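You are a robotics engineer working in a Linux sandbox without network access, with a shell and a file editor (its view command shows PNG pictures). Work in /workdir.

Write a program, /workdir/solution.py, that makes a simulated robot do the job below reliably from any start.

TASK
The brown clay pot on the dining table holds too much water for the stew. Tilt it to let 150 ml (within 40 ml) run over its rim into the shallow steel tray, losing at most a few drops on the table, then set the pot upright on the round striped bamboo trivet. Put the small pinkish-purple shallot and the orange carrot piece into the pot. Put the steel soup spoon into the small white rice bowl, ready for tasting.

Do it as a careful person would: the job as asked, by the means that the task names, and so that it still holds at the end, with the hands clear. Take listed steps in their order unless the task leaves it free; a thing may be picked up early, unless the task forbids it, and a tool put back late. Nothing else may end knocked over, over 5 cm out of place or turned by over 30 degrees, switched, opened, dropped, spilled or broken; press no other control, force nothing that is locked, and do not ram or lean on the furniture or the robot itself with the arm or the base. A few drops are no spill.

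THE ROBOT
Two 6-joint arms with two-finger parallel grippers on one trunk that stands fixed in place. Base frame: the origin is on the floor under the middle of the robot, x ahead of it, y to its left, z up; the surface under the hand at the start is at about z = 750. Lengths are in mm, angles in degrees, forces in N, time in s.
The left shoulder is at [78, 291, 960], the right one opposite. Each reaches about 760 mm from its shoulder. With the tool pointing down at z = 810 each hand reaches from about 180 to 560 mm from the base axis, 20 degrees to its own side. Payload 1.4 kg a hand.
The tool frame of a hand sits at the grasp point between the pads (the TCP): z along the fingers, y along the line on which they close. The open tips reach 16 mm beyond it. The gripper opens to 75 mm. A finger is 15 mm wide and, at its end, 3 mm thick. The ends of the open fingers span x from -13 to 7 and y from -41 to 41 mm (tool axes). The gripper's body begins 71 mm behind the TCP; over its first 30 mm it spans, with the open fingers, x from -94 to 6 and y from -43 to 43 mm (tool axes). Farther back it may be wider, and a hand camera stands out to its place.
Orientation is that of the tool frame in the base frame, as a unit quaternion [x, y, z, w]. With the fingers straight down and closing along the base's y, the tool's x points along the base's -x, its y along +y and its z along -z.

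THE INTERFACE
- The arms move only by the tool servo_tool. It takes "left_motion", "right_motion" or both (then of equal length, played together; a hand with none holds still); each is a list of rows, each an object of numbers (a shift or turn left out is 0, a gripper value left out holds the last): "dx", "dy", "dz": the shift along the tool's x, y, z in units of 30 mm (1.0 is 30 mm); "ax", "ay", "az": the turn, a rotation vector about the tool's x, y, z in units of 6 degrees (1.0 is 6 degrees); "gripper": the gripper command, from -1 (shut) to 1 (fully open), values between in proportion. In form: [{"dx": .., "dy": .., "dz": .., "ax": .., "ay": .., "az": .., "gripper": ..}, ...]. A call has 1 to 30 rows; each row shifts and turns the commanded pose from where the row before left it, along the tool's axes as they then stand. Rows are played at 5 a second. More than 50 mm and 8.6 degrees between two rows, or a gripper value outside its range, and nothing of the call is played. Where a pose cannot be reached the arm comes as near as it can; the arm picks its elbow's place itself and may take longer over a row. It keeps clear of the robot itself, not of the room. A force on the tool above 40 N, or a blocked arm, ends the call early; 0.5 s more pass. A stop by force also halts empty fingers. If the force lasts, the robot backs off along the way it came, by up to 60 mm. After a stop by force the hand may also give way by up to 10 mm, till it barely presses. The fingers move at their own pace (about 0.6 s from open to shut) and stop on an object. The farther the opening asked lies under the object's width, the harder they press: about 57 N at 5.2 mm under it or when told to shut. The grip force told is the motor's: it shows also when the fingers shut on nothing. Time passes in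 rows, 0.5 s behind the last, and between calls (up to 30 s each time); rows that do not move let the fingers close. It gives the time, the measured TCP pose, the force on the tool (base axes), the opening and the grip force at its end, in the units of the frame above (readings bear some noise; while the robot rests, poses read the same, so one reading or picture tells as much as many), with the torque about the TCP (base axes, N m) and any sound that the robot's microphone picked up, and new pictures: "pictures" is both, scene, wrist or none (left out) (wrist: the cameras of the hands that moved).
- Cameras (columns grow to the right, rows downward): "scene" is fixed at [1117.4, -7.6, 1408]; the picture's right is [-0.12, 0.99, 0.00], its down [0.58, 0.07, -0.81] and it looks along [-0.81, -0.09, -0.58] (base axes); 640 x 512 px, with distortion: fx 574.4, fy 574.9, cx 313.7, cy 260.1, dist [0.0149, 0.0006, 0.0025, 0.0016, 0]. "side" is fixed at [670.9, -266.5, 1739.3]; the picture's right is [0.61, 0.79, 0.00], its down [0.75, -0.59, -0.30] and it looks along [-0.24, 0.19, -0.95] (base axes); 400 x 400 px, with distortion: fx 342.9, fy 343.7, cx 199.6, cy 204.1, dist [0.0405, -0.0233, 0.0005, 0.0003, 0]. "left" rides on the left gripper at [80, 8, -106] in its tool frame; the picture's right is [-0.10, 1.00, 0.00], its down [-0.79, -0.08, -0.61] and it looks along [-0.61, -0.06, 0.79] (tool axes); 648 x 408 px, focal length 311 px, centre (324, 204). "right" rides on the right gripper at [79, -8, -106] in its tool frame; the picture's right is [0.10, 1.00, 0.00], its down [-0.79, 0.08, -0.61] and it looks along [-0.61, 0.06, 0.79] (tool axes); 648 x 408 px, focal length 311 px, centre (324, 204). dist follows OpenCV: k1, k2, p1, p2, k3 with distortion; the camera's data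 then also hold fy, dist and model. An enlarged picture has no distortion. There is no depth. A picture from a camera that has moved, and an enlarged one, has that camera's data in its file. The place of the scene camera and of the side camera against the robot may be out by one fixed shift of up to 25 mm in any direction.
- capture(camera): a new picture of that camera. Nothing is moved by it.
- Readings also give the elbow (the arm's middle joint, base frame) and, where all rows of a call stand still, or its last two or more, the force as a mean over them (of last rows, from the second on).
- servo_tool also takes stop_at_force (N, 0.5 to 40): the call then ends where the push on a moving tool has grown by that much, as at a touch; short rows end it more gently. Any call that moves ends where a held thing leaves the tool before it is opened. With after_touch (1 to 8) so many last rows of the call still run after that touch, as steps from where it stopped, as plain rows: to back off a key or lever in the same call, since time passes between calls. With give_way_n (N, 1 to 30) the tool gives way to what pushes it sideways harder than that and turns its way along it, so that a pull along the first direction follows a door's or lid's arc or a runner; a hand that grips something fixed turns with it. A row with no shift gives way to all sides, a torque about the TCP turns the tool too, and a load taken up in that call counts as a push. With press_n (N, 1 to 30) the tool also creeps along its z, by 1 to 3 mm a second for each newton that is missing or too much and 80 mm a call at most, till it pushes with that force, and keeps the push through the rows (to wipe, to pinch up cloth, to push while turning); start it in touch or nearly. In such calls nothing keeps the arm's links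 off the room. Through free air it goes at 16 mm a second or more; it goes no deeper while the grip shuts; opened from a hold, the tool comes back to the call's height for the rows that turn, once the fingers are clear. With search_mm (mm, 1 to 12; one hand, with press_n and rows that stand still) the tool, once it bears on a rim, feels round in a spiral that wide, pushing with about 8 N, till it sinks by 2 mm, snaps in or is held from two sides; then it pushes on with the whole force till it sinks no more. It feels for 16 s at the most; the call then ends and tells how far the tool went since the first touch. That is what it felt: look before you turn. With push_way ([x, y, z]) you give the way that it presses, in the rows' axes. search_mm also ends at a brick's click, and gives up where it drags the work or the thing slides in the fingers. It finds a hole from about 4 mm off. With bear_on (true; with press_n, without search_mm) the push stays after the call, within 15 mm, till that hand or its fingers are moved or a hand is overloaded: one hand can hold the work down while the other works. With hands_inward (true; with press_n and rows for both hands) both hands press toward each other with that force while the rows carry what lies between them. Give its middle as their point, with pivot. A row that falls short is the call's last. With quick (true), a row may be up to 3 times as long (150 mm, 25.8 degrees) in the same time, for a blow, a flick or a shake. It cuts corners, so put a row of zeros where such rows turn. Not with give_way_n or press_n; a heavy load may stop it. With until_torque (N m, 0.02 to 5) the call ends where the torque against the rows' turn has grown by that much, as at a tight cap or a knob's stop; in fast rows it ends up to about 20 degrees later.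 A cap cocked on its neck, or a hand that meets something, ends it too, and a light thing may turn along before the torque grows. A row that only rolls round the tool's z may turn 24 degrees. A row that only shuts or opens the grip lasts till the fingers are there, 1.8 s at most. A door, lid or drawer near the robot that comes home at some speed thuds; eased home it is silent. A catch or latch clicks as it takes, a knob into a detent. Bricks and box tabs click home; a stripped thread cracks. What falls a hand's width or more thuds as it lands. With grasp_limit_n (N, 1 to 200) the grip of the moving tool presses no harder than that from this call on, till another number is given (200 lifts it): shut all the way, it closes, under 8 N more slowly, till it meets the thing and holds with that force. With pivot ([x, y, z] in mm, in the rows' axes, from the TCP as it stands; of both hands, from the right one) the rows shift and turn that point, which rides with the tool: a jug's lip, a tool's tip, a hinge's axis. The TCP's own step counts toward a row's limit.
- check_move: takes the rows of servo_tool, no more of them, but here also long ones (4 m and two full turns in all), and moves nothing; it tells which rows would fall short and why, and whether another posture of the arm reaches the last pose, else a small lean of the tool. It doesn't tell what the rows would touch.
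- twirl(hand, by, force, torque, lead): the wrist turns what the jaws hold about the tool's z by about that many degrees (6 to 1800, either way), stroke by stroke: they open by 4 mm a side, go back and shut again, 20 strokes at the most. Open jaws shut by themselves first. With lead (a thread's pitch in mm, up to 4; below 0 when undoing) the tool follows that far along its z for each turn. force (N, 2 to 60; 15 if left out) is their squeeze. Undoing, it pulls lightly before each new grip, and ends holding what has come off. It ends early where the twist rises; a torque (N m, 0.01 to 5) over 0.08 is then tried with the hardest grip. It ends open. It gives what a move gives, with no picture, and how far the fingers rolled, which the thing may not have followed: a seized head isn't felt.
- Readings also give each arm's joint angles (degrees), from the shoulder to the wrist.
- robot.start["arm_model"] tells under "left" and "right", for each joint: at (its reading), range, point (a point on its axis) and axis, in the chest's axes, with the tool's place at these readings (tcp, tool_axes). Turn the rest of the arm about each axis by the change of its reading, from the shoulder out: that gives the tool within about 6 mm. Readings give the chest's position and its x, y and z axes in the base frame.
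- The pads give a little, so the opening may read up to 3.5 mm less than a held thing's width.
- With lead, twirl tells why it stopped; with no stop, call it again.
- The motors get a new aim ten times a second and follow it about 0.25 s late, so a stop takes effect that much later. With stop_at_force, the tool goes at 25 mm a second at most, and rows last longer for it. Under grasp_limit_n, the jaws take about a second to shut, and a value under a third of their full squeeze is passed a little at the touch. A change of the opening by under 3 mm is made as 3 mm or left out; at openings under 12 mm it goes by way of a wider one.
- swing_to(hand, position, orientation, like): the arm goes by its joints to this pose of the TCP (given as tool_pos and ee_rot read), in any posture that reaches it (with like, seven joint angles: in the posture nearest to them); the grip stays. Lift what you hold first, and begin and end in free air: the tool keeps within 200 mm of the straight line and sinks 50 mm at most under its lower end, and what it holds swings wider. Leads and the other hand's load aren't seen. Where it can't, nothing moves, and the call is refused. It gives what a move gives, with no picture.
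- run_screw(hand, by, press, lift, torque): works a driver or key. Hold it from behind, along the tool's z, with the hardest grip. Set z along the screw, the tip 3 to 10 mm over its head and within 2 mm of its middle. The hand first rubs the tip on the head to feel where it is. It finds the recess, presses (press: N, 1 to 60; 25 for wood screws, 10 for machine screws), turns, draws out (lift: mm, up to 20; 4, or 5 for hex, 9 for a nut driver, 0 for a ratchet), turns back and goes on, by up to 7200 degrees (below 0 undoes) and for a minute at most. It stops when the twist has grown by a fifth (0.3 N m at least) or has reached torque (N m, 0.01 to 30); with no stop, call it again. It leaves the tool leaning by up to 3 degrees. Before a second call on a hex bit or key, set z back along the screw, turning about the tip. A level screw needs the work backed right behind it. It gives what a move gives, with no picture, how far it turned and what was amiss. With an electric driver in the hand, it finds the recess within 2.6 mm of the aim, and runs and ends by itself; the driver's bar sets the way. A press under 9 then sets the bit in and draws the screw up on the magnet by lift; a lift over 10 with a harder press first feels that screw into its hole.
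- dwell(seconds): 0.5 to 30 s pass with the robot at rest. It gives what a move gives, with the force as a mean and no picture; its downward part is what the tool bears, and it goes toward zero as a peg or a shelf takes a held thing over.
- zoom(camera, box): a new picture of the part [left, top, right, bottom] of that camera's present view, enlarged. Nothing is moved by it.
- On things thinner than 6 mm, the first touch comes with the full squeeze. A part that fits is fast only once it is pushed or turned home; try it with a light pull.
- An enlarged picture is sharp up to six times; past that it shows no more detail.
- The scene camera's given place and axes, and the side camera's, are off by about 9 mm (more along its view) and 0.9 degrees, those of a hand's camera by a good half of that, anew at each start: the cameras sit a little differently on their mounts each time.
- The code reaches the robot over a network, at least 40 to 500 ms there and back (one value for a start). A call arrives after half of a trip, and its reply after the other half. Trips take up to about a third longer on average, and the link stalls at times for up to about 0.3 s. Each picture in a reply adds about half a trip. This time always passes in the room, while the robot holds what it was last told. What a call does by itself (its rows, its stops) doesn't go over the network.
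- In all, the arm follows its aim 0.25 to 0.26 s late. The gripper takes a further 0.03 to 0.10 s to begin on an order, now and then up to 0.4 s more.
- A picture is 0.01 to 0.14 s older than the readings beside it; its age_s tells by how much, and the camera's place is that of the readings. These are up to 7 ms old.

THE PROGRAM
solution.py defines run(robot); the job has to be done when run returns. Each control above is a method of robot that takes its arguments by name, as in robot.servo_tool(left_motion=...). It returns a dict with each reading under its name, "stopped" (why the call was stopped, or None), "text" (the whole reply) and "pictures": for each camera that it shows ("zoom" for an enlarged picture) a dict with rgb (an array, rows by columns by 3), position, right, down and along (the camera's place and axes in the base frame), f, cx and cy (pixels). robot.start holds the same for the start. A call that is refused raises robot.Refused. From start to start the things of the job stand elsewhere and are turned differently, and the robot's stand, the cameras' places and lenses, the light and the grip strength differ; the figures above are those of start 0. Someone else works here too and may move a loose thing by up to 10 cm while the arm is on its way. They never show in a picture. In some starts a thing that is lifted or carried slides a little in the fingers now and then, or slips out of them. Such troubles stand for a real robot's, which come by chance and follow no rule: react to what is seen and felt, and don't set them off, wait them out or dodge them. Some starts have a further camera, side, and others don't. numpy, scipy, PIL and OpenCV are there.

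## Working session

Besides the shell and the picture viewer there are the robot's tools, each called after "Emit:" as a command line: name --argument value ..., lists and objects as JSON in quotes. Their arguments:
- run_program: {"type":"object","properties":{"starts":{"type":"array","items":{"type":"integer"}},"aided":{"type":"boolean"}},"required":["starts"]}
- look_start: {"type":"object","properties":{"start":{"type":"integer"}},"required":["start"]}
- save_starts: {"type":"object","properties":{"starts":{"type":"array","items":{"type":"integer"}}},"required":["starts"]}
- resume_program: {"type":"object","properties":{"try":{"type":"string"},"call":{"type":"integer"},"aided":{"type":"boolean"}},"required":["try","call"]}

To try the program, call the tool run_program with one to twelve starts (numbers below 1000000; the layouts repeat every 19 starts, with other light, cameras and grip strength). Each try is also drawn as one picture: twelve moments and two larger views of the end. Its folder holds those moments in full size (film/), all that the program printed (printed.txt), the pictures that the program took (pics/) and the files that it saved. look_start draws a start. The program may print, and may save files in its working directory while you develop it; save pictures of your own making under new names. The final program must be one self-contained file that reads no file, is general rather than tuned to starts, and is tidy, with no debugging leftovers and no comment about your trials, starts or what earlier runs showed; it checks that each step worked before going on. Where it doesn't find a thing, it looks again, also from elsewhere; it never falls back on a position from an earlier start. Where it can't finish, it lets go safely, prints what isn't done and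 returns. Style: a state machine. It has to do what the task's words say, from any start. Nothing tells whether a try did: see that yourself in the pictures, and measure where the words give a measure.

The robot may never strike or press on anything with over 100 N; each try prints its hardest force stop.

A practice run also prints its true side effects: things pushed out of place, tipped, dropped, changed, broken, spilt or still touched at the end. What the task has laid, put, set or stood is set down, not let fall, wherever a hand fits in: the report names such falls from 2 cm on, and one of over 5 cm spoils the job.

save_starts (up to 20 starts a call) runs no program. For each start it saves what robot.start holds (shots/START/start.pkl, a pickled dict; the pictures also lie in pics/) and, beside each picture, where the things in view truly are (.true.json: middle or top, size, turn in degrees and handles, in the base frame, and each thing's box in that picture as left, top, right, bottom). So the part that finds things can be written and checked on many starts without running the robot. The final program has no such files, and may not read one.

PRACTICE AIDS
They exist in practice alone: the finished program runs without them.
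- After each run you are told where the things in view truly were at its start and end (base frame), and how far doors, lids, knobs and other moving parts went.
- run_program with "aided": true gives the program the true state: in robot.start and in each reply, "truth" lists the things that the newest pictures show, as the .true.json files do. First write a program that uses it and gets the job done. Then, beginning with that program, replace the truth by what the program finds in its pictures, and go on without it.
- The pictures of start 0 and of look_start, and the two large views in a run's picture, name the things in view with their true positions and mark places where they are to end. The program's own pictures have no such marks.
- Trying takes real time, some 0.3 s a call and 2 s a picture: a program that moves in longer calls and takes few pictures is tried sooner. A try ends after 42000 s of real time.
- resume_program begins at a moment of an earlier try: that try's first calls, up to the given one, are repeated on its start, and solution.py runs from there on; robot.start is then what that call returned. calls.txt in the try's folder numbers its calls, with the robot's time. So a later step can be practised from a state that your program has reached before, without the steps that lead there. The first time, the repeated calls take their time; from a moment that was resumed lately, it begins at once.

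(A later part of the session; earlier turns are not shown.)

```bash
cd /workdir/dev; ls; wc -l src/*.py; cat build.py; cat devhead.py; cat watch.py
```

```text
build.py
core0.py
devhead.py
dry.py
ed.py
exp1.py
exp2.py
exp3.py
geo.py
kin0.py
lib.py
looks.pkl
probe.py
src
src_010
src_old
starts.py
t1.py
t10.py
t11.py
t12.py
t13.py
t14.py
t15.py
t16.py
t17.py
t18.py
t19.py
t2.py
t20.py
t21.py
t22.py
t23.py
t24.py
t25.py
t26.py
t27.py
t28.py
t29.py
t3.py
t30.py
t31.py
t32.py
t33.py
t4.py
t5.py
t6.py
t7.py
t8.py
t9.py
util.py
v.py
watch.py
wet.py
  130 src/10_geometry.py
   79 src/20_kinematics.py
  160 src/30_views.py
   44 src/33_hand.py
  182 src/35_things.py
   61 src/37_food.py
   98 src/39_water.py
  207 src/40_arm.py
  297 src/50_plans.py
  705 src/60_job.py
 1963 total
import sys,glob,re
parts=[open(f).read().strip('\n') for f in sorted(glob.glob('/workdir/dev/src/*.py'))]
s='\n\n\n'.join(parts)+'\n'
if sys.argv[1]=='final':
    s=''.join(l for l in s.splitlines(True) if '#DEV' not in l)
else:
    s+=open('/workdir/dev/devhead.py').read()
    for f in sys.argv[2:]: s+='\n'+open('/workdir/dev/'+f).read()
compile(s,'solution.py','exec'); open('/workdir/solution.py','w').write(s); print(len(s.splitlines()),'lines')


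import pickle, time
np.set_printoptions(precision=1,suppress=True,linewidth=200)
TRUTH={}; LOG=[]; NOW=[0.0,0]; JOB=[None]
def note(*a):
    f=lambda x: f'{x:.2f}' if isinstance(x,(float,np.floating)) else ('['+' '.join(map(f,x))+']' if isinstance(x,(list,tuple)) else str(x))
    line=f'{NOW[0]:.1f} #{NOW[1]} '+' '.join(map(f,a)); LOG.append(line)
    with open('log.txt','a') as o: o.write(line+'\n')
class Spy:
    def __init__(s,r): s.r=r; s.start=r.start; s.Refused=r.Refused
    def __getattr__(s,name):
        def call(**kw):
            o=getattr(s.r,name)(**kw); NOW[1]+=1; NOW[0]=o.get('time_s',NOW[0]); j=JOB[0]
            if o.get('truth'): TRUTH.update({t['name']:t for t in o['truth']})
            if o.get('stopped'): note('STOPPED',o['stopped'],o['text'][:300])
            if name=='servo_tool':
                sd='left' if 'left_motion' in kw else 'right'
                note('   .',sd,np.array(o[sd+'_tool_pos']),'F',np.array(o[sd+'_wrist_force']),'w',o[sd+'_width'],o[sd+'_grip_force'],[l for l in o['text'].split('\n') if l and not l.startswith(('left','right','chest','time'))] or '')
            for k,p in (o.get('pictures') or {}).items():
                cam=kw.get('camera',k)
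                d=dict(p,tag=cam,truth=o.get('truth'),hand={a.side:a.hand for a in j.arms},eye={a.side:a.eye for a in j.arms},width={a.side:a.width for a in j.arms},
                       hold=j.hold,held=j.held and j.held.name,side=j.arm.side,things={k_.name:v for k_,v in j.things.items()},correction={c.name:c.correction for c in j.cameras},t=NOW[0])
                d['rgb']=cv2.imencode('.png',p['rgb'])[1]
                pickle.dump(d,open(f'p{NOW[1]:03d}_{"z" if k=="zoom" else ""}{cam}.pkl','wb'))
                if o.get('truth'): note('      truth',[(t['name'][:9],t['centre'],t['yaw'],t.get('tilt')) for t in o['truth'] if t['name'] in WATCH])
            return o
        return call
WATCH=()
def run(robot):
    job=Job(Spy(robot)); JOB[0]=job
    setup(job,robot)
    job.run()
def setup(job,robot): pass
WATCH=('clay pot','bamboo trivet','steel tray','rice bowl','soup spoon','shallot','carrot piece')
```

```bash
cd /workdir/dev; cat src/60_job.py
```

```text
# ----------------------------------------------------------------------------
# The job, as a state machine. Each state returns the next one.
# ----------------------------------------------------------------------------

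WANTED_ML, LEAST_ML = 150.0, 120.0
POT_WEIGHT, WATER_WEIGHT = 4.6, 0.00981     # N, and N a ml
FOOD_GRIP, SPOON_GRIP, FULL_GRIP = 12.0, 30.0, 200.0
WIDTHS = {POT: (1.3, 14), SPOON: (4, 17), SHALLOT: (15, 38), CARROT: (15, 33)}      # of a good grip
TABLE_MIDDLE, TABLE_HALF = np.array([420.0, 0.0, TABLE]), (270, 470)
ATTEMPTS = 7

POUR = "pour 150 ml into the tray"
STAND = "stand the pot on the trivet"
ADD_SHALLOT = "put the shallot into the pot"
ADD_CARROT = "put the carrot piece into the pot"
LAY_SPOON = "put the spoon into the rice bowl"
FOODS = {ADD_SHALLOT: SHALLOT, ADD_CARROT: CARROT}


def losses(before, after):
    """By how many ml the water has sunk, for each camera that saw it both times."""
    return [before[name] - after[name] for name in before if before[name] and after.get(name)]


class Job:
    def __init__(self, robot):
        self.robot = robot
        self.arms = [Arm(robot, side) for side in ("right", "left")]
        self.cameras = [FixedCamera(robot, name) for name in ("scene", "side") if name in robot.start["pictures"]]
        self.todo = [POUR, STAND, ADD_SHALLOT, ADD_CARROT, LAY_SPOON]
        self.things, self.items = {}, {}        # last known poses of the dishes and of the food
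        self.arm = self.arms[0]                 # the arm at work
        self.held, self.hold = None, None       # what it holds, and its pose in the tool frame
        self.full, self.poured = None, 0.0      # ml in the pot at first, and ml let out
        self.first_marks, self.marks = {}, {}   # ml that each camera saw: at first, and before a pour
        self.meant = 0.0                        # ml that the last pour should have let out
        self.lip = self.direction = None        # of the pour: in the pot's frame and in the room
        self.cleared = TABLE_MIDDLE             # the place from which the pot was taken
        self.spoon_yaw = None                   # the way in which the spoon is laid into the bowl
        self.passes = 0                         # how often the pot was set down on the way

    def run(self):
        state, failures = self.survey, Counter()
        while state is not None:
            note('STATE', state.__name__)  #DEV
            try:
                state = state()
            except (Trouble, self.robot.Refused) as trouble:
                print(f"Trouble: {trouble}.")
                note('TROUBLE', trouble)  #DEV
                step = tuple(self.todo[:1])
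                failures[step] += 1
                if failures[step] < ATTEMPTS:
                    state = self.recover
                else:
                    state = {ATTEMPTS: self.give_up, ATTEMPTS + 1: self.put_down_here}.get(failures[step])
        print("Not done: " + "; ".join(self.todo) + "." if self.todo else "The job is done.")

    def next_step(self):
        if not self.todo:
            return self.review
        if not {POT, TRAY, TRIVET, BOWL} <= {*self.things, self.held}:
            return self.survey
        take, bring = {POUR: (self.take_pot, self.carry_to_tray),
                       STAND: (self.take_pot, self.stand_pot),
                       ADD_SHALLOT: (self.spot_food, self.drop_food),
                       ADD_CARROT: (self.spot_food, self.drop_food),
                       LAY_SPOON: (self.take_spoon, self.lay_spoon)}[self.todo[0]]
        return take if self.held is None else bring

    def finish_step(self):
        self.todo.pop(0)
        return self.next_step()

    # Handling ----------------------------------------------------------------

    def other_arm(self):
        return next(arm for arm in self.arms if arm is not self.arm)

    def use(self, arm):
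        self.arm = arm
        self.other_arm().park()

    def hover(self, goal_at, look, **options):
        """Stops short of a goal and looks, until the goal stays put; returns the goal and the last view."""
        goal = goal_at()
        for _ in range(4):
            self.arm.travel(backed(goal), **options)
            view = look()
            aimed, goal = goal, goal_at()
            if view is not None and np.all(np.less(apart(aimed, goal), (22, 15))):
                return goal, view
        raise Trouble("the hand's camera does not show the thing where it should be")

    def descend(self, goal):
        start, near = self.arm.hand, goal @ shift([0, 0, -22])
        self.arm.line(near)
        if apart(self.arm.hand, near)[0] > 9:
            self.arm.line(start)
            raise Trouble("something is in the hand's way")
        self.arm.line(goal, pace=7.0, touching=True)

    def close_on(self, thing, force, *stages):
        self.arm.grip(*stages, 0, force=force)
        note('closed', self.arm.width)  #DEV
        if not WIDTHS[thing][0] < self.arm.width < WIDTHS[thing][1]:
            raise Trouble(f"the fingers have missed the {thing.name}")
        self.held = thing

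    def check_grip(self):
        if self.arm.width < WIDTHS[self.held][0]:
            name, self.held, self.arm.load = self.held.name, None, NO_LOAD
            raise Trouble(f"the {name} has slipped out of the fingers")

    def let_go(self, opening):
        self.arm.grip(opening)
        self.held, self.arm.load = None, NO_LOAD
        self.arm.unsettle(3.0)
        self.arm.line(backed(self.arm.hand))

    # Looking -----------------------------------------------------------------

    def top_of(self, kind, pose):
        """The height of a thing's top, by what it stands on."""
        for base, lift in ((TRIVET, TRIVET_HEIGHT), (TRAY, TRAY_FLOOR - TABLE)):
            if kind is POT and base in self.things and span(pose, self.things[base]) < 70:
                return TABLE + lift + kind.height
        return TABLE + kind.height

    def flat(self, kind, pose):
        return raised(upright(pose), self.top_of(kind, pose) - pose[2, 3])

    def blank_pot(self, view):
        pot = self.arm.hand @ self.hold if self.held is POT else self.things.get(POT)
        if pot is not None:
            view.hide(carry(pot, np.vstack([ring(AROUND, POT_OUTSIDE + 3, z) for z in (2, -POT_HEIGHT)])))
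        return view

    def seen_by(self, camera, kind):
        """Where a fixed camera shows a thing, and the enlarged view of it; None if it does not."""
        height, tilt = (4.0, 0.5) if camera.levelled else (15.0, 1.5)
        spread = [10, 10, height, tilt, tilt, 4 if kind.period else 0]
        clear = self.blank_pot if self.held is POT else lambda view: view
        for rough, score in likely_poses(clear(camera.view()), kind, TABLE_MIDDLE + UP * kind.height, TABLE_HALF):
            zoom = camera.close_up(place(rough), kind.radius + 25) if score > 0.3 else None
            if zoom is not None:
                pose, support = kind.outline.fit([clear(zoom)], rough, spread, 12, least=0.55)
                note('zoomed', camera.name, kind.name, place(pose), yaw_of(pose), score, support)  #DEV
                if support > (0.62 if kind is TRIVET else 0.74):
                    return pose @ spin("z", handle_turn(zoom, pose)[0] if kind is POT else 0.0), zoom
        return None

    def glance(self, kind):
        """Renews a thing's place from the fixed cameras; tells whether one showed it."""
        for camera in self.cameras:
            found = self.seen_by(camera, kind)
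            if found:
                self.things[kind] = self.flat(kind, found[0])
                return True
        return False

    def make_way(self):
        self.other_arm().park()
        if self.held is None:
            self.arm.park()

    def visit(self, spot, distance=160.0):
        """Takes a hand to where it looks down on a spot; tells whether one can."""
        arms = self.arms if self.held is None else [self.arm]
        worth, arm, pose = max((plan_vantage(arm, spot, distance, self.things) for arm in arms),
                               key=lambda plan: plan[0])
        if worth < FEASIBLE or self.held is POT:
            return False
        self.use(arm)
        arm.travel(pose, opening=FULL_OPENING if self.held is None else None)
        return True

    def vantages(self, near):
        """Visits spots all over the table, those near a point first."""
        spots = patch((300, 430, 560), (-300, -100, 100, 300)) + UP * TABLE
        return filter(self.visit, sorted(spots, key=lambda spot: np.linalg.norm((spot - near)[:2])))

    def find(self, kind):
        """Finds a thing; the hands make way or go searching if need be."""
        if self.glance(kind):
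            return
        self.make_way()
        if self.glance(kind):
            return
        for spot in self.vantages(place(self.things[kind]) if kind in self.things else TABLE_MIDDLE):
            if self.look_at(kind, shift(spot), 170):
                return
        raise Trouble(f"the {kind.name} is not to be seen")

    def look_at(self, kind, near, half=120):
        """Renews a thing's place from the hand's camera; returns the view if it showed it."""
        view, middle = self.arm.view(), np.r_[near[:2, 3], self.top_of(kind, near)]
        spread = [12, 12, 3, 0.3, 0.3, 4] if kind is SPOON else [15, 15, 15, 4, 4, 4 if kind.period else 0]
        pose, support, score = best_match(view, kind, middle, (half, half), spread, 16)
        note('look', kind.name, pose if pose is None else place(pose), support, score)  #DEV
        if support < 0.62 or score < 0.2:
            return None
        if kind is POT:
            turned, clearness = handle_turn(view, pose)
            as_before = yaw_of(self.things[POT]) - yaw_of(pose) if POT in self.things else turned
            pose = pose @ spin("z", as_before if clearness < 0.3 or abs(wrap(turned - as_before, 180)) < 15 else turned)
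        if kind is not SPOON:
            pose = self.arm.align(pose, UP, self.top_of(kind, pose))
        self.things[kind] = self.flat(kind, pose)
        view.frame = self.things[kind] @ inverse(pose) @ self.arm.hand @ self.arm.eye
        return view

    def sight(self, kind):
        """The hand's view of a thing. If it does not show it, the thing is found anew."""
        view = self.look_at(kind, self.things[kind])
        if view is None:
            arm = self.arm
            self.find(kind)
            self.use(arm)
        return view

    def confirm(self, kind):
        """Renews the place of a thing that the pot partly hides; tells whether it was seen."""
        known = self.things[kind]
        zooms = (camera.close_up(place(known), kind.radius + 40) for camera in self.cameras if camera.levelled)
        for view in filter(None, zooms):
            pose, support = kind.outline.fit([self.blank_pot(view)], known,
                                             [8, 8, 1, 0.3, 0.3, 2 if kind.period else 0], 14, least=0.3)
            note('confirm', kind.name, place(pose) - place(known), support)  #DEV
            if support > 0.5:
                self.things[kind] = self.flat(kind, pose)
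                return True
        return self.glance(kind)

    def pot_from_room(self, pot, spread, reach):
        """The first good fit of the pot's rim by a fixed camera: its name, its view and the pose."""
        for camera in self.cameras:
            zoom = camera.close_up(place(pot), POT.radius + reach) if camera.levelled else None
            if zoom is not None:
                seen, support = POT.outline.fit([zoom], pot, spread, reach)
                note('room', camera.name, place(seen) - place(pot), tilt_of(seen), support)  #DEV
                if support > 0.5:
                    return camera.name, zoom, seen
        return None

    def survey(self):
        self.make_way()
        known = None
        for camera in self.cameras:
            found = None if camera.levelled else self.seen_by(camera, POT)
            if found:
                pot, zoom = found
                self.first_marks.setdefault(camera.name, water_seen(zoom, pot))
                known = place(self.flat(POT, pot)) if known is None else known
                camera.level_by(pot, known)
        for kind in (TRAY, TRIVET, BOWL, POT):
            if kind is not self.held:
                self.find(kind)
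        self.glance(SPOON)
        return self.next_step()

    # The pot -----------------------------------------------------------------

    def take_pot(self):
        self.find(POT)
        planned = self.things[POT]
        arm, grip, self.lip = plan_pot_grip(self.arms, self.things, POUR in self.todo)
        self.use(arm)
        _, view = self.hover(lambda: self.things[POT] @ grip, lambda: self.sight(POT), opening=RIM_OPENING)
        pot = self.things[POT]
        if span(pot, planned) > 45 or abs(wrap(yaw_of(pot) - yaw_of(planned))) > 12:
            raise Trouble("the pot is not where it was")
        found = self.pot_from_room(pot, [20, 20, 1.5, 0.3, 0.3, 0], 35)
        self.tie(found[2] if found else planned, pot)
        if self.full is None:
            self.first_marks["hand"] = water_seen(view, pot)
            self.full = self.first_marks.get("scene") or self.first_marks["hand"]
            note('water', self.first_marks)  #DEV
        if self.full is None:
            raise Trouble("the water's level is not to be seen")
        if arm.leeway(pot @ grip) < 6:
            raise Trouble("the pot's rim is out of reach on this side")

        arm.line(pot @ grip, pace=15.0)
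        pot, support = POT.outline.fit([arm.view()], pot, [5, 5, 4, 1.5, 1.5, 0], 12)
        note('at rim', place(pot) - place(self.things[POT]), support)  #DEV
        if support < 0.3:
            raise Trouble("the pot is not between the fingers")
        if apart(arm.hand, pot @ grip)[0] > 7:
            arm.line(upright(pot) @ grip, pace=5.0)
        self.hold = inverse(arm.hand) @ pot
        self.close_on(POT, FULL_GRIP, 26, 18)
        self.cleared = place(self.things.pop(POT))
        return self.lift_pot

    def tie(self, seen, known):
        """From now on the fixed cameras agree with the hand on where things are."""
        offset = slide(seen, known)
        for camera in self.cameras:
            camera.move(offset)
        self.things.update({kind: offset @ pose for kind, pose in without(self.things, POT).items()})

    def pot_load(self, pot, water):
        weight = POT_WEIGHT + WATER_WEIGHT * water
        middle = POT_WEIGHT * -0.62 * POT_HEIGHT * UP + WATER_WEIGHT * water * water_middle(water, pot[2, :3])
        return weight, carry(self.hold, middle / weight)

    def move_pot(self, pots, borne=1.0, waters=None, touching=False):
        """Takes the held pot through poses; borne is the share of its weight that the hand bears."""
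        waters = np.full(len(pots), self.full - self.poured) if waters is None else waters
        loads = [(share * weight, point) for share, (weight, point)
                 in zip(np.broadcast_to(borne, len(pots)), map(self.pot_load, pots, waters))]
< truncated lines 313-365 >
...t stay in its place")

    def carry_to_tray(self):
        def goal_at():
            tray, grip = self.things[TRAY], inverse(self.hold)
            merits = (pour_merits(self.arm, grip, self.lip, self.things)
                      - 0.002 * self.arm.effort(pouring(tray, YAWS, self.lip, 0.0) @ grip))
            self.direction = YAWS[np.argmax(merits)]
            note('direction', self.direction, wrap(self.direction - yaw_of(tray), 180), merits.max())  #DEV
            return pouring(tray, self.direction, self.lip, 0.0) if merits.max() > FEASIBLE else None

        return self.pass_pot if self.carry_over(TRAY, goal_at) is None else self.pour

    def tilt_now(self):
        return np.degrees(np.arcsin((self.arm.hand @ self.hold)[:3, 2] @ ring(self.direction)))

    def tilt_through(self, tilts):
        """Tilts the pot over the tray, mending in the first rows what its pose is off."""
        tray, pot = self.things[TRAY], self.arm.hand @ self.hold
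        start = pouring(tray, self.direction, self.lip, self.tilt_now())
        mend = inverse(start) @ blend(pot, start, np.r_[eased(6), np.ones(len(tilts) - 6)])
        waters = volumes_left(self.full - self.poured, tilts)
        self.poured = self.full - waters[-1]
        self.move_pot(pouring(tray, self.direction, self.lip, tilts) @ mend, waters=waters, touching=True)

    def tilt_to(self, tilt):
        now = self.tilt_now()
        self.tilt_through(now + (tilt - now) * eased(max(8, int(abs(tilt - now) / 1.4))))

    def pour(self):
        water, tray = self.full - self.poured, self.things[TRAY]
        self.meant = WANTED_ML - self.poured
        for margin in (7.0, 3.5):
            self.tilt_to(brim_tilt(water) - margin)
            self.watch_pot()
        self.confirm(TRAY)
        if span(tray, self.things[TRAY]) > 15:
            raise Trouble("the tray has been moved")
        tilts = pour_tilts(self.tilt_now(), water, water - self.meant)
        note('tilts', tilts[0], tilts.max())  #DEV
        self.tilt_through(tilts)
        self.robot.dwell(seconds=2.5)
        self.watch_pot()  #DEV
        self.tilt_to(0.0)
        return self.check_pour

    def check_pour(self):
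        self.robot.dwell(seconds=1.0)
        before, self.marks = self.marks, self.watch_pot()
        seen = losses(before, self.marks)
        note('losses', seen, self.poured)  #DEV
        if len(seen) > 1 and self.poured - self.meant + max(seen) < LEAST_ML - 15:
            self.poured += max(seen) - self.meant
            raise Trouble(f"only {self.poured:.0f} ml have been poured")
        return self.finish_step()

    def set_pot_down(self, goal):
        start = self.arm.hand @ self.hold
        self.move_pot(blend(start, raised(goal, -3), np.r_[eased(11), np.ones(4)]),
                      np.r_[np.ones(9), 1 - eased(6)], touching=True)
        self.things[POT] = goal
        self.let_go(RIM_OPENING)

    def stand_pot(self):
        def goal_at():
            pots, grip = on_trivet(self.things[TRIVET]), inverse(self.hold)
            merits = (stand_merits(self.arm, pots, grip, without(self.things, TRIVET))
                      - 0.001 * self.arm.effort(pots @ grip))
            note('stand', merits.max())  #DEV
            return raised(pots[np.argmax(merits)], CARRY_HEIGHT - TRIVET_HEIGHT) if merits.max() > FEASIBLE else None

        self.glance(BOWL)
        goal = self.carry_over(TRIVET, goal_at)
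        if goal is None:
            return self.pass_pot
        self.set_pot_down(raised(goal, TRIVET_HEIGHT - CARRY_HEIGHT))
        return self.check_pot

    def rest_pot(self, taker):
        self.glance(SPOON)
        goal = plan_pot_rest(self.arm, taker, inverse(self.hold), self.things, self.cleared)
        self.carry_pot(raised(goal, CARRY_HEIGHT))
        self.set_pot_down(goal)

    def pass_pot(self):
        """Stands the pot on the table, to be taken again with a grip or a hand that reaches."""
        self.rest_pot(self.other_arm() if self.todo[0] == STAND else self.arm)
        self.passes += 1
        if self.passes > 1:
            raise Trouble("the pot had to be set down again")
        return self.next_step()

    def check_pot(self):
        view = self.sight(POT)
        pot = self.things[POT]
        self.confirm(TRIVET)
        note('off centre', span(pot, self.things[TRIVET]))  #DEV
        if min(span(pot, on_trivet(self.things[TRIVET])[0]) + 8, span(pot, self.things[TRIVET])) > 19:
            raise Trouble("the pot does not stand on the middle of the trivet")
        marks = {"hand": view and water_seen(view, pot)}
        found = self.pot_from_room(pot, [8, 8, 1.5, 0.3, 0.3, 0], 16)
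        if found:
            marks[found[0]] = water_seen(*found[1:])
        seen = losses(self.first_marks, marks)
        note('water after', marks, seen)  #DEV
        if seen and max(seen) < LEAST_ML - 4 and self.todo[1:2] == [ADD_SHALLOT]:
            self.poured = np.mean(seen)
            self.todo.insert(0, POUR)
            raise Trouble(f"only {self.poured:.0f} ml have been poured")
        print(f"About {np.mean(seen or [self.poured]):.0f} ml have been poured.")
        return self.finish_step()

    # The food ----------------------------------------------------------------

    def note_food(self, view):
        """Renews the places of the pieces of food that a view shows whole in the bowl."""
        bowl, eye = self.things[BOWL], place(view.frame)
        for food in FOODS.values():
            for pose in food.sightings(view, bowl[2, 3] + BOWL_INSIDE[0, 1])[::-1]:
                share = (bowl[2, 3] - pose[2, 3]) / (eye[2] - pose[2, 3])
                over_rim = shift(place(pose) + share * (eye - place(pose)))
                if span(pose, bowl) < BOWL_RIM - 12 and span(over_rim, bowl) < BOWL_RIM - 0.6 * food.width:
                    self.items[food] = pose
        note('foods', {f.name: place(p) for f, p in self.items.items()})  #DEV

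    def in_pot(self, food, view):
        """Tells whether a view shows a piece of food in the pot, and notes its place."""
        pot = self.things[POT]
        poses = [pose for pose in food.sightings(view, pot[2, 3] + POT_FLOOR) if span(pose, pot) < POT_INSIDE]
        note('in pot', [place(p) - place(pot) for p in poses])  #DEV
        if poses:
            self.items[food] = poses[0]
        return bool(poses)

    def on_table(self, food, view, near, within):
        """Tells whether a view shows a piece of food on the table near a place, and notes where."""
        poses = [pose for pose in food.sightings(view, TABLE) if span(pose, near) < within
                 and all(span(pose, self.things[kind]) > 55 for kind in (POT, BOWL))]
        if poses:
            self.items[food] = min(poses, key=lambda pose: span(pose, near))
        return bool(poses)

    def look_into(self, kind):
        """A steep view from the hand into the bowl or the pot."""
        for _ in range(3):
            aimed = self.things[kind]
            if not self.visit(place(aimed) - 40 * UP, 115.0):
                break
            view = self.sight(kind)
            if view is not None and span(aimed, self.things[kind]) < 30:
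                return view
        raise Trouble(f"no hand can look into the {kind.name}")

    def spot_food(self):
        food = FOODS[self.todo[0]]
        self.glance(BOWL)
        view = self.look_into(BOWL)
        self.items = {other: pose for other, pose in without(self.items, food).items()
                      if span(pose, self.things[POT]) < POT_RIM}
        self.note_food(view)
        return self.pick_food if food in self.items else self.seek_food

    def seek_food(self):
        """Looks for a piece of food that has left the bowl: in the pot, then on the table."""
        food, bowl = FOODS[self.todo[0]], self.things[BOWL]
        if self.in_pot(food, self.look_into(POT)):
            return self.finish_step()
        self.make_way()
        for camera in self.cameras:
            if self.on_table(food, camera.view(), bowl, 450) and self.visit(place(self.items[food]), 130.0):
                if self.on_table(food, self.arm.view(), self.items[food], 60):
                    return self.pick_food
        for spot in self.vantages(place(bowl)):
            if self.on_table(food, self.arm.view(), shift(spot), 170):
                return self.pick_food
        raise Trouble(f"the {food.name} is not to be seen")

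    def pick_food(self):
        food = FOODS[self.todo[0]]

        def goal_at():
            goal, worth = plan_food_grip(self.arm, food, self.items, self.things)
            note('food grip', worth, 180 - tilt_of(goal))  #DEV
            if worth < FEASIBLE:
                raise Trouble(f"there is no room to grip the {food.name}")
            return goal

        def look():
            bowl = self.things[BOWL]
            if span(self.items[food], bowl) > BOWL_RIM - 12:
                view = self.arm.view()
                return view if self.on_table(food, view, self.items[food], 120) else None
            view = self.sight(BOWL)
            if span(bowl, self.things[BOWL]) > 15:
                raise Trouble("the rice bowl has been moved")
            self.items.update({other: slide(bowl, self.things[BOWL]) @ pose for other, pose in self.items.items()
                               if span(pose, bowl) < BOWL_RIM})
            if view is not None:
                self.note_food(view)
            return view

        if plan_food_grip(self.arm, food, self.items, self.things)[1] < FEASIBLE:
            self.use(self.other_arm())
        self.descend(self.hover(goal_at, look, opening=food_opening(food))[0])
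        self.close_on(food, FOOD_GRIP)
        self.arm.line(backed(self.arm.hand))
        self.check_grip()
        return self.next_step()

    def drop_food(self):
        food = self.held

        def goal_at():
            self.check_grip()
            goal, worth = plan_food_drop(self.arm, food, self.items, self.things)
            if worth < FEASIBLE:
                raise Trouble("the pot is out of reach")
            return goal

        self.descend(self.hover(goal_at, lambda: self.sight(POT))[0])
        self.check_grip()
        self.let_go(food_opening(food))
        return self.check_food

    def check_food(self):
        food, view = FOODS[self.todo[0]], self.sight(POT)
        if not (view and self.in_pot(food, view) or self.in_pot(food, self.look_into(POT))):
            raise Trouble(f"the {food.name} is not to be seen in the pot")
        return self.finish_step()

    # The spoon ---------------------------------------------------------------

    def take_spoon(self):
        if self.spoon_yaw is not None and not self.glance(SPOON) and self.shows_spoon(self.look_into(BOWL)):
            return self.finish_step()
        self.find(SPOON)
        planned = self.things[SPOON]
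        arm, grip = plan_spoon_grip(self.arms, self.things)
        self.use(arm)

        def goal_at():
            if np.any(np.greater(apart(self.things[SPOON], planned), (50, 20))):
                raise Trouble("the spoon is not where it was")
            return self.things[SPOON] @ grip

        self.descend(self.hover(goal_at, lambda: self.sight(SPOON), opening=SPOON_OPENING)[0])
        self.hold = inverse(grip)
        self.close_on(SPOON, SPOON_GRIP)
        del self.things[SPOON]
        arm.line(backed(arm.hand))
        self.check_grip()
        return self.next_step()

    def lay_spoon(self):
        grip = inverse(self.hold)
        if plan_spoon_lay(self.arm, grip, self.things)[1] < FEASIBLE:
            return self.pass_spoon

        def goal_at():
            self.check_grip()
            spoon, worth = plan_spoon_lay(self.arm, grip, self.things)
            if worth < FEASIBLE:
                raise Trouble("the rice bowl is out of reach")
            self.spoon_yaw = yaw_of(spoon)
            return spoon @ grip

        self.descend(self.hover(goal_at, lambda: self.sight(BOWL))[0])
        self.check_grip()
        self.let_go(SPOON_OPENING)
        return self.check_spoon

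    def rest_spoon(self, taker):
        grip = inverse(self.hold)
        spoon = plan_spoon_rest(self.arm, taker, grip, self.things, self.cleared)
        self.arm.travel(backed(spoon @ grip))
        self.descend(spoon @ grip)
        self.things[SPOON] = spoon
        self.let_go(SPOON_OPENING)

    def pass_spoon(self):
        """Lays the spoon on the table for the other hand to take."""
        self.rest_spoon(self.other_arm())
        self.use(self.other_arm())
        return self.next_step()

    def shows_spoon(self, view):
        """Tells whether a view shows the spoon in the bowl."""
        spoons = spoon_in_bowl(self.things[BOWL], self.spoon_yaw + np.array([0, -15, 15, -30, 30]))
        note('spoon in bowl', view and SPOON_EDGES.fit([view], spoons[0], [6, 6, 4, 4, 4, 8], 14, least=0.5)[1])  #DEV
        return view is not None and any(SPOON_EDGES.fit([view], spoon, [6, 6, 4, 4, 4, 8], 14, least=0.5)[1] > 0.62
                                        for spoon in spoons)

    def check_spoon(self):
        if not (self.shows_spoon(self.sight(BOWL)) or self.shows_spoon(self.look_into(BOWL))):
            raise Trouble("the spoon is not to be seen in the rice bowl")
        return self.finish_step()

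    # Endings -----------------------------------------------------------------

    def recover(self):
        if self.held is not None:
            self.arm.grip(0)
            self.check_grip()
            if self.held is POT and tilt_of(self.arm.hand @ self.hold) > 8:
                self.tilt_to(0.0)
        elif self.arm.hand[2, 3] < TABLE + 75:
            self.let_go(max(self.arm.width + 10, RIM_OPENING))
        return self.next_step()

    def review(self):
        """Clears the hands away and sees that the pot still stands on the trivet."""
        self.make_way()
        if self.glance(POT) and span(self.things[POT], self.things[TRIVET]) > 35:
            self.todo.append(STAND)
            raise Trouble("the pot has left the trivet")
        return None

    def give_up(self):
        if self.held is POT:
            self.rest_pot(self.arm)
        elif self.held is SPOON:
            self.rest_spoon(self.arm)
        elif self.held is not None:
            self.visit(self.cleared * [1, 1, 0] + UP * TABLE, 110.0)
        return self.put_down_here

    def put_down_here(self):
        """Lowers what is still held until it stands, lets go and clears the hands away."""
        arm = self.arm
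        if self.held is not None:
            bottom = (arm.hand @ self.hold)[2, 3] - POT_HEIGHT if self.held is POT else arm.hand[2, 3] - 22
            arm.lower(bottom - TABLE)
            self.let_go(arm.width + 20)
        elif arm.hand[2, 3] < TABLE + 75:
            self.let_go(max(arm.width + 10, RIM_OPENING))
        self.make_way()
        return None


def run(robot):
    Job(robot).run()
```

```bash
cd /workdir/dev; sed -n 308,368p src/60_job.py; cat src/40_arm.py
```

```text
    def move_pot(self, pots, borne=1.0, waters=None, touching=False):
        """Takes the held pot through poses; borne is the share of its weight that the hand bears."""
        waters = np.full(len(pots), self.full - self.poured) if waters is None else waters
        loads = [(share * weight, point) for share, (weight, point)
                 in zip(np.broadcast_to(borne, len(pots)), map(self.pot_load, pots, waters))]
        self.arm.follow(pots @ inverse(self.hold), loads, touching=touching)
        self.check_grip()

    def watch_pot(self):
        """Measures how the pot sits in the fingers and in the room; returns the ml that each camera sees."""
        arm, marks = self.arm, {}
        view = arm.view()
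        pot, support = POT.outline.fit([view], arm.hand @ self.hold, [6, 6, 6, 4, 4, 4], 14)
        note('hold', place(inverse(arm.hand) @ pot), turn_of(inverse(arm.hand @ self.hold) @ pot), support, arm.width)  #DEV
        if support > 0.25:
            self.hold = inverse(arm.hand) @ pot
        found = self.pot_from_room(arm.hand @ self.hold, [5, 5, 4, 2, 2, 2], 14)
        if found:
            name, zoom, seen = found
            arm.align(arm.hand @ self.hold, seen[:3, 2], seen[2, 3], vague=8.0)
            marks[name] = water_seen(zoom, seen, seen[2, :3])
        view.frame, pot = arm.hand @ arm.eye, arm.hand @ self.hold
        marks["hand"] = water_seen(view, pot, pot[2, :3])
        note('watch', carry(pot, [0, 0, -30]), tilt_of(pot), {k: v and round(v) for k, v in marks.items()}, TRUTH.get('clay pot', {}).get('centre'))  #DEV
        return marks

    def lift_pot(self):
        """Takes up the weight, leaning a little against the way the pot will droop, and levels it."""
        start, grip = self.arm.hand @ self.hold, place(inverse(self.hold))
        self.arm.unsettle(6.0)
        goal = raised(upright(start), 20) @ shift(grip) @ turn(-2.5 * np.cross(UP, ring(self.lip))) @ shift(-grip)
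        self.move_pot(blend(start, goal, np.r_[np.zeros(3), eased(8)]), np.r_[eased(7), np.ones(4)], touching=True)
        self.watch_pot()
        pot = self.arm.hand @ self.hold
        self.move_pot(blend(pot, raised(upright(pot), TABLE + CARRY_HEIGHT + POT_HEIGHT + 6 - pot[2, 3]), eased(6)))
        return self.next_step()

    def carry_pot(self, goal):
        self.move_pot(plan_carry(self.arm, self.arm.hand @ self.hold, goal, inverse(self.hold), self.things))
        self.marks = self.watch_pot()

    def carry_over(self, kind, goal_at):
        """Carries the pot to a goal over a thing that is seen to be there; returns the goal, or None."""
        self.glance(kind)
        start, looked_twice = upright(self.arm.hand @ self.hold), False
        for _ in range(4):
            expected, goal = self.things[kind], goal_at()
            if goal is None:
                return None
            self.carry_pot(goal)
            if self.confirm(kind) or looked_twice:
                if span(expected, self.things[kind]) < 18:
                    return slide(expected, self.things[kind]) @ goal
            else:
                self.carry_pot(start)
                self.find(kind)
                looked_twice = True
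        raise Trouble(f"the {kind.name} does not stay in its place")

    def carry_to_tray(self):
        def goal_at():
# ----------------------------------------------------------------------------
# Moving a soft arm, and knowing where its hand truly is.
# ----------------------------------------------------------------------------

FULL_OPENING, CALL_ROWS = 75.0, 30
FRICTION = np.array([0.2, 0.65, 0.45, 0.3, 0.33, 0.35])      # degrees by which a joint trails
NOMINAL_JOINTS = np.array([0.0, 28.0, 113.0, 39.0, 90.0, 0.0])
PARKED_JOINTS = np.array([-50.0, 0.0, 100.0, 70.0, 90.0, 0.0])
NO_LOAD = (0.0, np.zeros(3))

# The error of the readings: an offset of each joint, then a shift of the tool.
ERROR_SPREAD = np.array([0.5, 0.5, 0.4, 2.8, 2.0, 2.0, 1.0, 1.0, 1.5])
ERROR_WANDER = np.array([0.0, 0.1, 0.1, 0.5, 0.5, 0.3, 0.0, 0.0, 1.5])


class Trouble(Exception):
    """A step did not work out."""


def steps_for(poses, pace, turn_pace):
    """How many eased rows a way takes at no more than these mm and degrees a row."""
    lengths = np.array([apart(a, b) for a, b in zip(poses, poses[1:])]) * (len(poses) - 1)
    return max(2, int(np.ceil(1.5 * (lengths / [pace, turn_pace]).max())))


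class Arm:
    def __init__(self, robot, side):
        self.robot, self.side = robot, side
        self.take_in(robot.start)
        self.aim = self.read
        self.trim = np.zeros(6)
        self.load = NO_LOAD
        self.error, self.doubt = np.zeros(9), np.diag(ERROR_SPREAD ** 2)
        picture = robot.start["pictures"][side]
        self.eye = mount_error(picture, self.read, self.width) @ inverse(self.read) @ View(picture).frame

    def take_in(self, reply):
        self.read = shift(reply[self.side + "_tool_pos"])
        self.read[:3, :3] = Rotation.from_quat(reply[self.side + "_ee_rot"]).as_matrix()
        self.joints = joints_for(self.side, self.read)
        self.width = reply[self.side + "_width"]

    def drift(self, error):
        nominal = place(tool_at(self.side, [NOMINAL_JOINTS, NOMINAL_JOINTS + error[:6]]))
        return shift(error[6:] + nominal[0] - nominal[1])

    def hand_with(self, error):
        return self.drift(error) @ tool_at(self.side, self.joints + error[:6])

    @property
    def hand(self):
        return self.hand_with(self.error)

    def readings_for(self, poses):
        return joints_for(self.side, inverse(self.drift(self.error)) @ poses) - self.error[:6]

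    def leeway(self, poses):
        return leeway(self.side, self.readings_for(poses))

    def effort(self, poses):
        return np.abs(self.readings_for(poses) - self.joints).max(-1)

    def unsettle(self, amount):
        self.doubt = self.doubt + amount * np.diag(ERROR_WANDER ** 2)

    def align(self, pose, normal, height, vague=1.2):
        """Learns from a thing's true normal and its height (to vague mm); pose is where it seems to be.

        Returns the thing's pose as it seems afterwards.
        """
        relative = inverse(self.hand) @ pose

        def misfit(error):
            seen = self.hand_with(error) @ relative
            return np.r_[np.degrees(seen[:2, 2] - normal[:2]), seen[2, 3] - height]

        now = misfit(self.error)
        slopes = np.column_stack([(misfit(self.error + nudge) - now) * 100 for nudge in np.eye(9) / 100])
        expected = np.linalg.inv(slopes @ self.doubt @ slopes.T + np.diag([0.35, 0.35, vague]) ** 2)
        note('align', self.side, now, round(now @ expected @ now, 1))  #DEV
        if now @ expected @ now < 40:
            gain = self.doubt @ slopes.T @ expected
            self.error = self.error - gain @ now
            self.doubt = self.doubt - gain @ slopes @ self.doubt
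        else:
            self.unsettle(3.0)
        return self.hand @ relative

    def view(self):
        """A new picture from the hand's camera, with the fingers blanked."""
        view, hand = View(self.robot.capture(camera=self.side)["pictures"][self.side]), self.hand
        view.frame = hand @ self.eye
        for body in (*on_both_fingers(FINGER_HULL, self.width), PALM_HULL):
            view.hide(carry(hand, body))
        return view

    def play(self, rows, **options):
        for first in range(0, len(rows), CALL_ROWS):
            reply = self.robot.servo_tool(**{self.side + "_motion": rows[first:first + CALL_ROWS]}, **options)
            self.take_in(reply)
            if reply["stopped"]:
                self.rebase()
                raise Trouble(f"the {self.side} arm was stopped: {reply['stopped']}")

    def rebase(self):
        self.aim = tool_at(self.side, self.joints - sag(self.side, self.joints, *self.load) + self.trim)

    def follow(self, poses, loads=None, opening=None, touching=False):
        """Takes the hand through poses, a row each, leading by what friction and load cost."""
        wanted = self.readings_for(np.asarray(poses))
        loads = loads or [self.load] * len(wanted)
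        sags = sag(self.side, wanted, *map(np.array, zip(*loads)))
        lead = joints_for(self.side, self.aim) - self.joints + sag(self.side, self.joints, *self.load)
        steps, leads = np.diff(wanted, axis=0, prepend=[self.joints]), []
        for step in steps:
            lead = np.clip(lead + 3 * step, self.trim - FRICTION, self.trim + FRICTION)
            leads.append(lead)
        rows = []
        for aim in tool_at(self.side, wanted - sags + leads):
            distance, angle = apart(self.aim, aim)
            parts = int(max(distance / 49, angle / 8.4)) + 1
            for part in blend(self.aim, aim, np.arange(1, parts + 1) / parts):
                change, self.aim = inverse(self.aim) @ part, part
                rows.append(dict(zip(("dx", "dy", "dz", "ax", "ay", "az"),
                                     np.r_[place(change) / 30, turn_of(change) / 6].tolist())))
        if opening is not None:
            rows[0]["gripper"] = 2 * opening / FULL_OPENING - 1
        self.load = loads[-1]
        self.unsettle(min(np.abs(steps.sum(0)).max() / 40, 1.5) + 0.05)
        self.play(rows)
        short = wanted[-1] - self.joints
        note('moved', self.side, len(rows), 'short', short, 'miss', place(poses[-1]) - place(self.hand), 'q', self.joints.round())  #DEV
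        if np.any(np.greater(apart(poses[-1], self.hand), (35, 9) if touching else (22, 4.5))):
            self.rebase()
            raise Trouble(f"the {self.side} hand did not get where it was sent")
        if not touching:
            self.trim = np.clip(self.trim + np.clip(0.6 * short, -0.6, 0.6), -2.5, 2.5)

    def line(self, goal, pace=25.0, **options):
        start = self.hand
        self.follow(blend(start, goal, eased(steps_for([start, goal], pace, 6.0))), **options)

    def travel(self, goal, **options):
        """Goes to a pose by way of the joints, in an arch that clears the things on the table."""
        if self.leeway(goal) < 0:
            raise Trouble(f"the {self.side} hand cannot reach that far")
        start = self.hand
        first, last = joints_for(self.side, np.array([start, goal]))
        arch = np.clip(880 - min(start[2, 3], goal[2, 3]), 0, apart(start, goal)[0] / 4)

        def way(share):
            poses = tool_at(self.side, first + share[:, None] * (last - first))
            poses[:, 2, 3] = start[2, 3] + share * (goal - start)[2, 3] + arch * np.sin(np.pi * share)
            return poses

        self.follow(way(eased(steps_for(way(np.linspace(0, 1, 9)), 48.0, 8.0))), **options)

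    def lower(self, depth):
        """Sinks by that many mm, or till the hand or its load touches something."""
        step = dict(zip(("dx", "dy", "dz"), (-self.aim[2, :3] * depth / CALL_ROWS / 30).tolist()))
        self.take_in(self.robot.servo_tool(**{self.side + "_motion": [step] * CALL_ROWS}, stop_at_force=12))
        self.rebase()

    def park(self):
        goal = tool_at(self.side, PARKED_JOINTS)
        if apart(self.hand, goal)[0] > 60:
            self.travel(goal)

    def grip(self, *openings, force=None):
        options = {} if force is None else {"grasp_limit_n": force}
        self.play([{"gripper": 2 * opening / FULL_OPENING - 1} for opening in openings], **options)


class FixedCamera:
    """A camera in the room. Its given place is corrected from what it sees."""

    def __init__(self, robot, name):
        self.robot, self.name = robot, name
        self.given = View(robot.start["pictures"][name])
        self.correction = np.eye(4)
        self.levelled = False

    def corrected(self, picture):
        view = View(picture)
        view.frame = self.correction @ view.frame
        return view

    def view(self):
        return self.corrected(self.robot.capture(camera=self.name)["pictures"][self.name])

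    def close_up(self, point, radius):
        """An enlarged picture around a point; None if the point is out of view."""
        point = carry(inverse(self.correction), point)
        middle, size = self.given.pixel(point), np.array(self.given.lab.shape[1::-1])
        if not (np.all(middle > 0) and np.all(middle < size)):
            return None
        half = radius * self.given.focal[0] / np.linalg.norm(point - place(self.given.frame))
        box = np.r_[np.maximum(middle - half, 0), np.minimum(middle + half, size)].astype(int).tolist()
        return self.corrected(self.robot.zoom(camera=self.name, box=box)["pictures"]["zoom"])

    def move(self, change):
        self.correction = change @ self.correction

    def level_by(self, seen, known):
        """Learns from a thing that stands upright at a known place."""
        self.move(shift(known) @ swing(seen[:3, 2], UP) @ shift(-place(seen)))
        self.levelled = True
```

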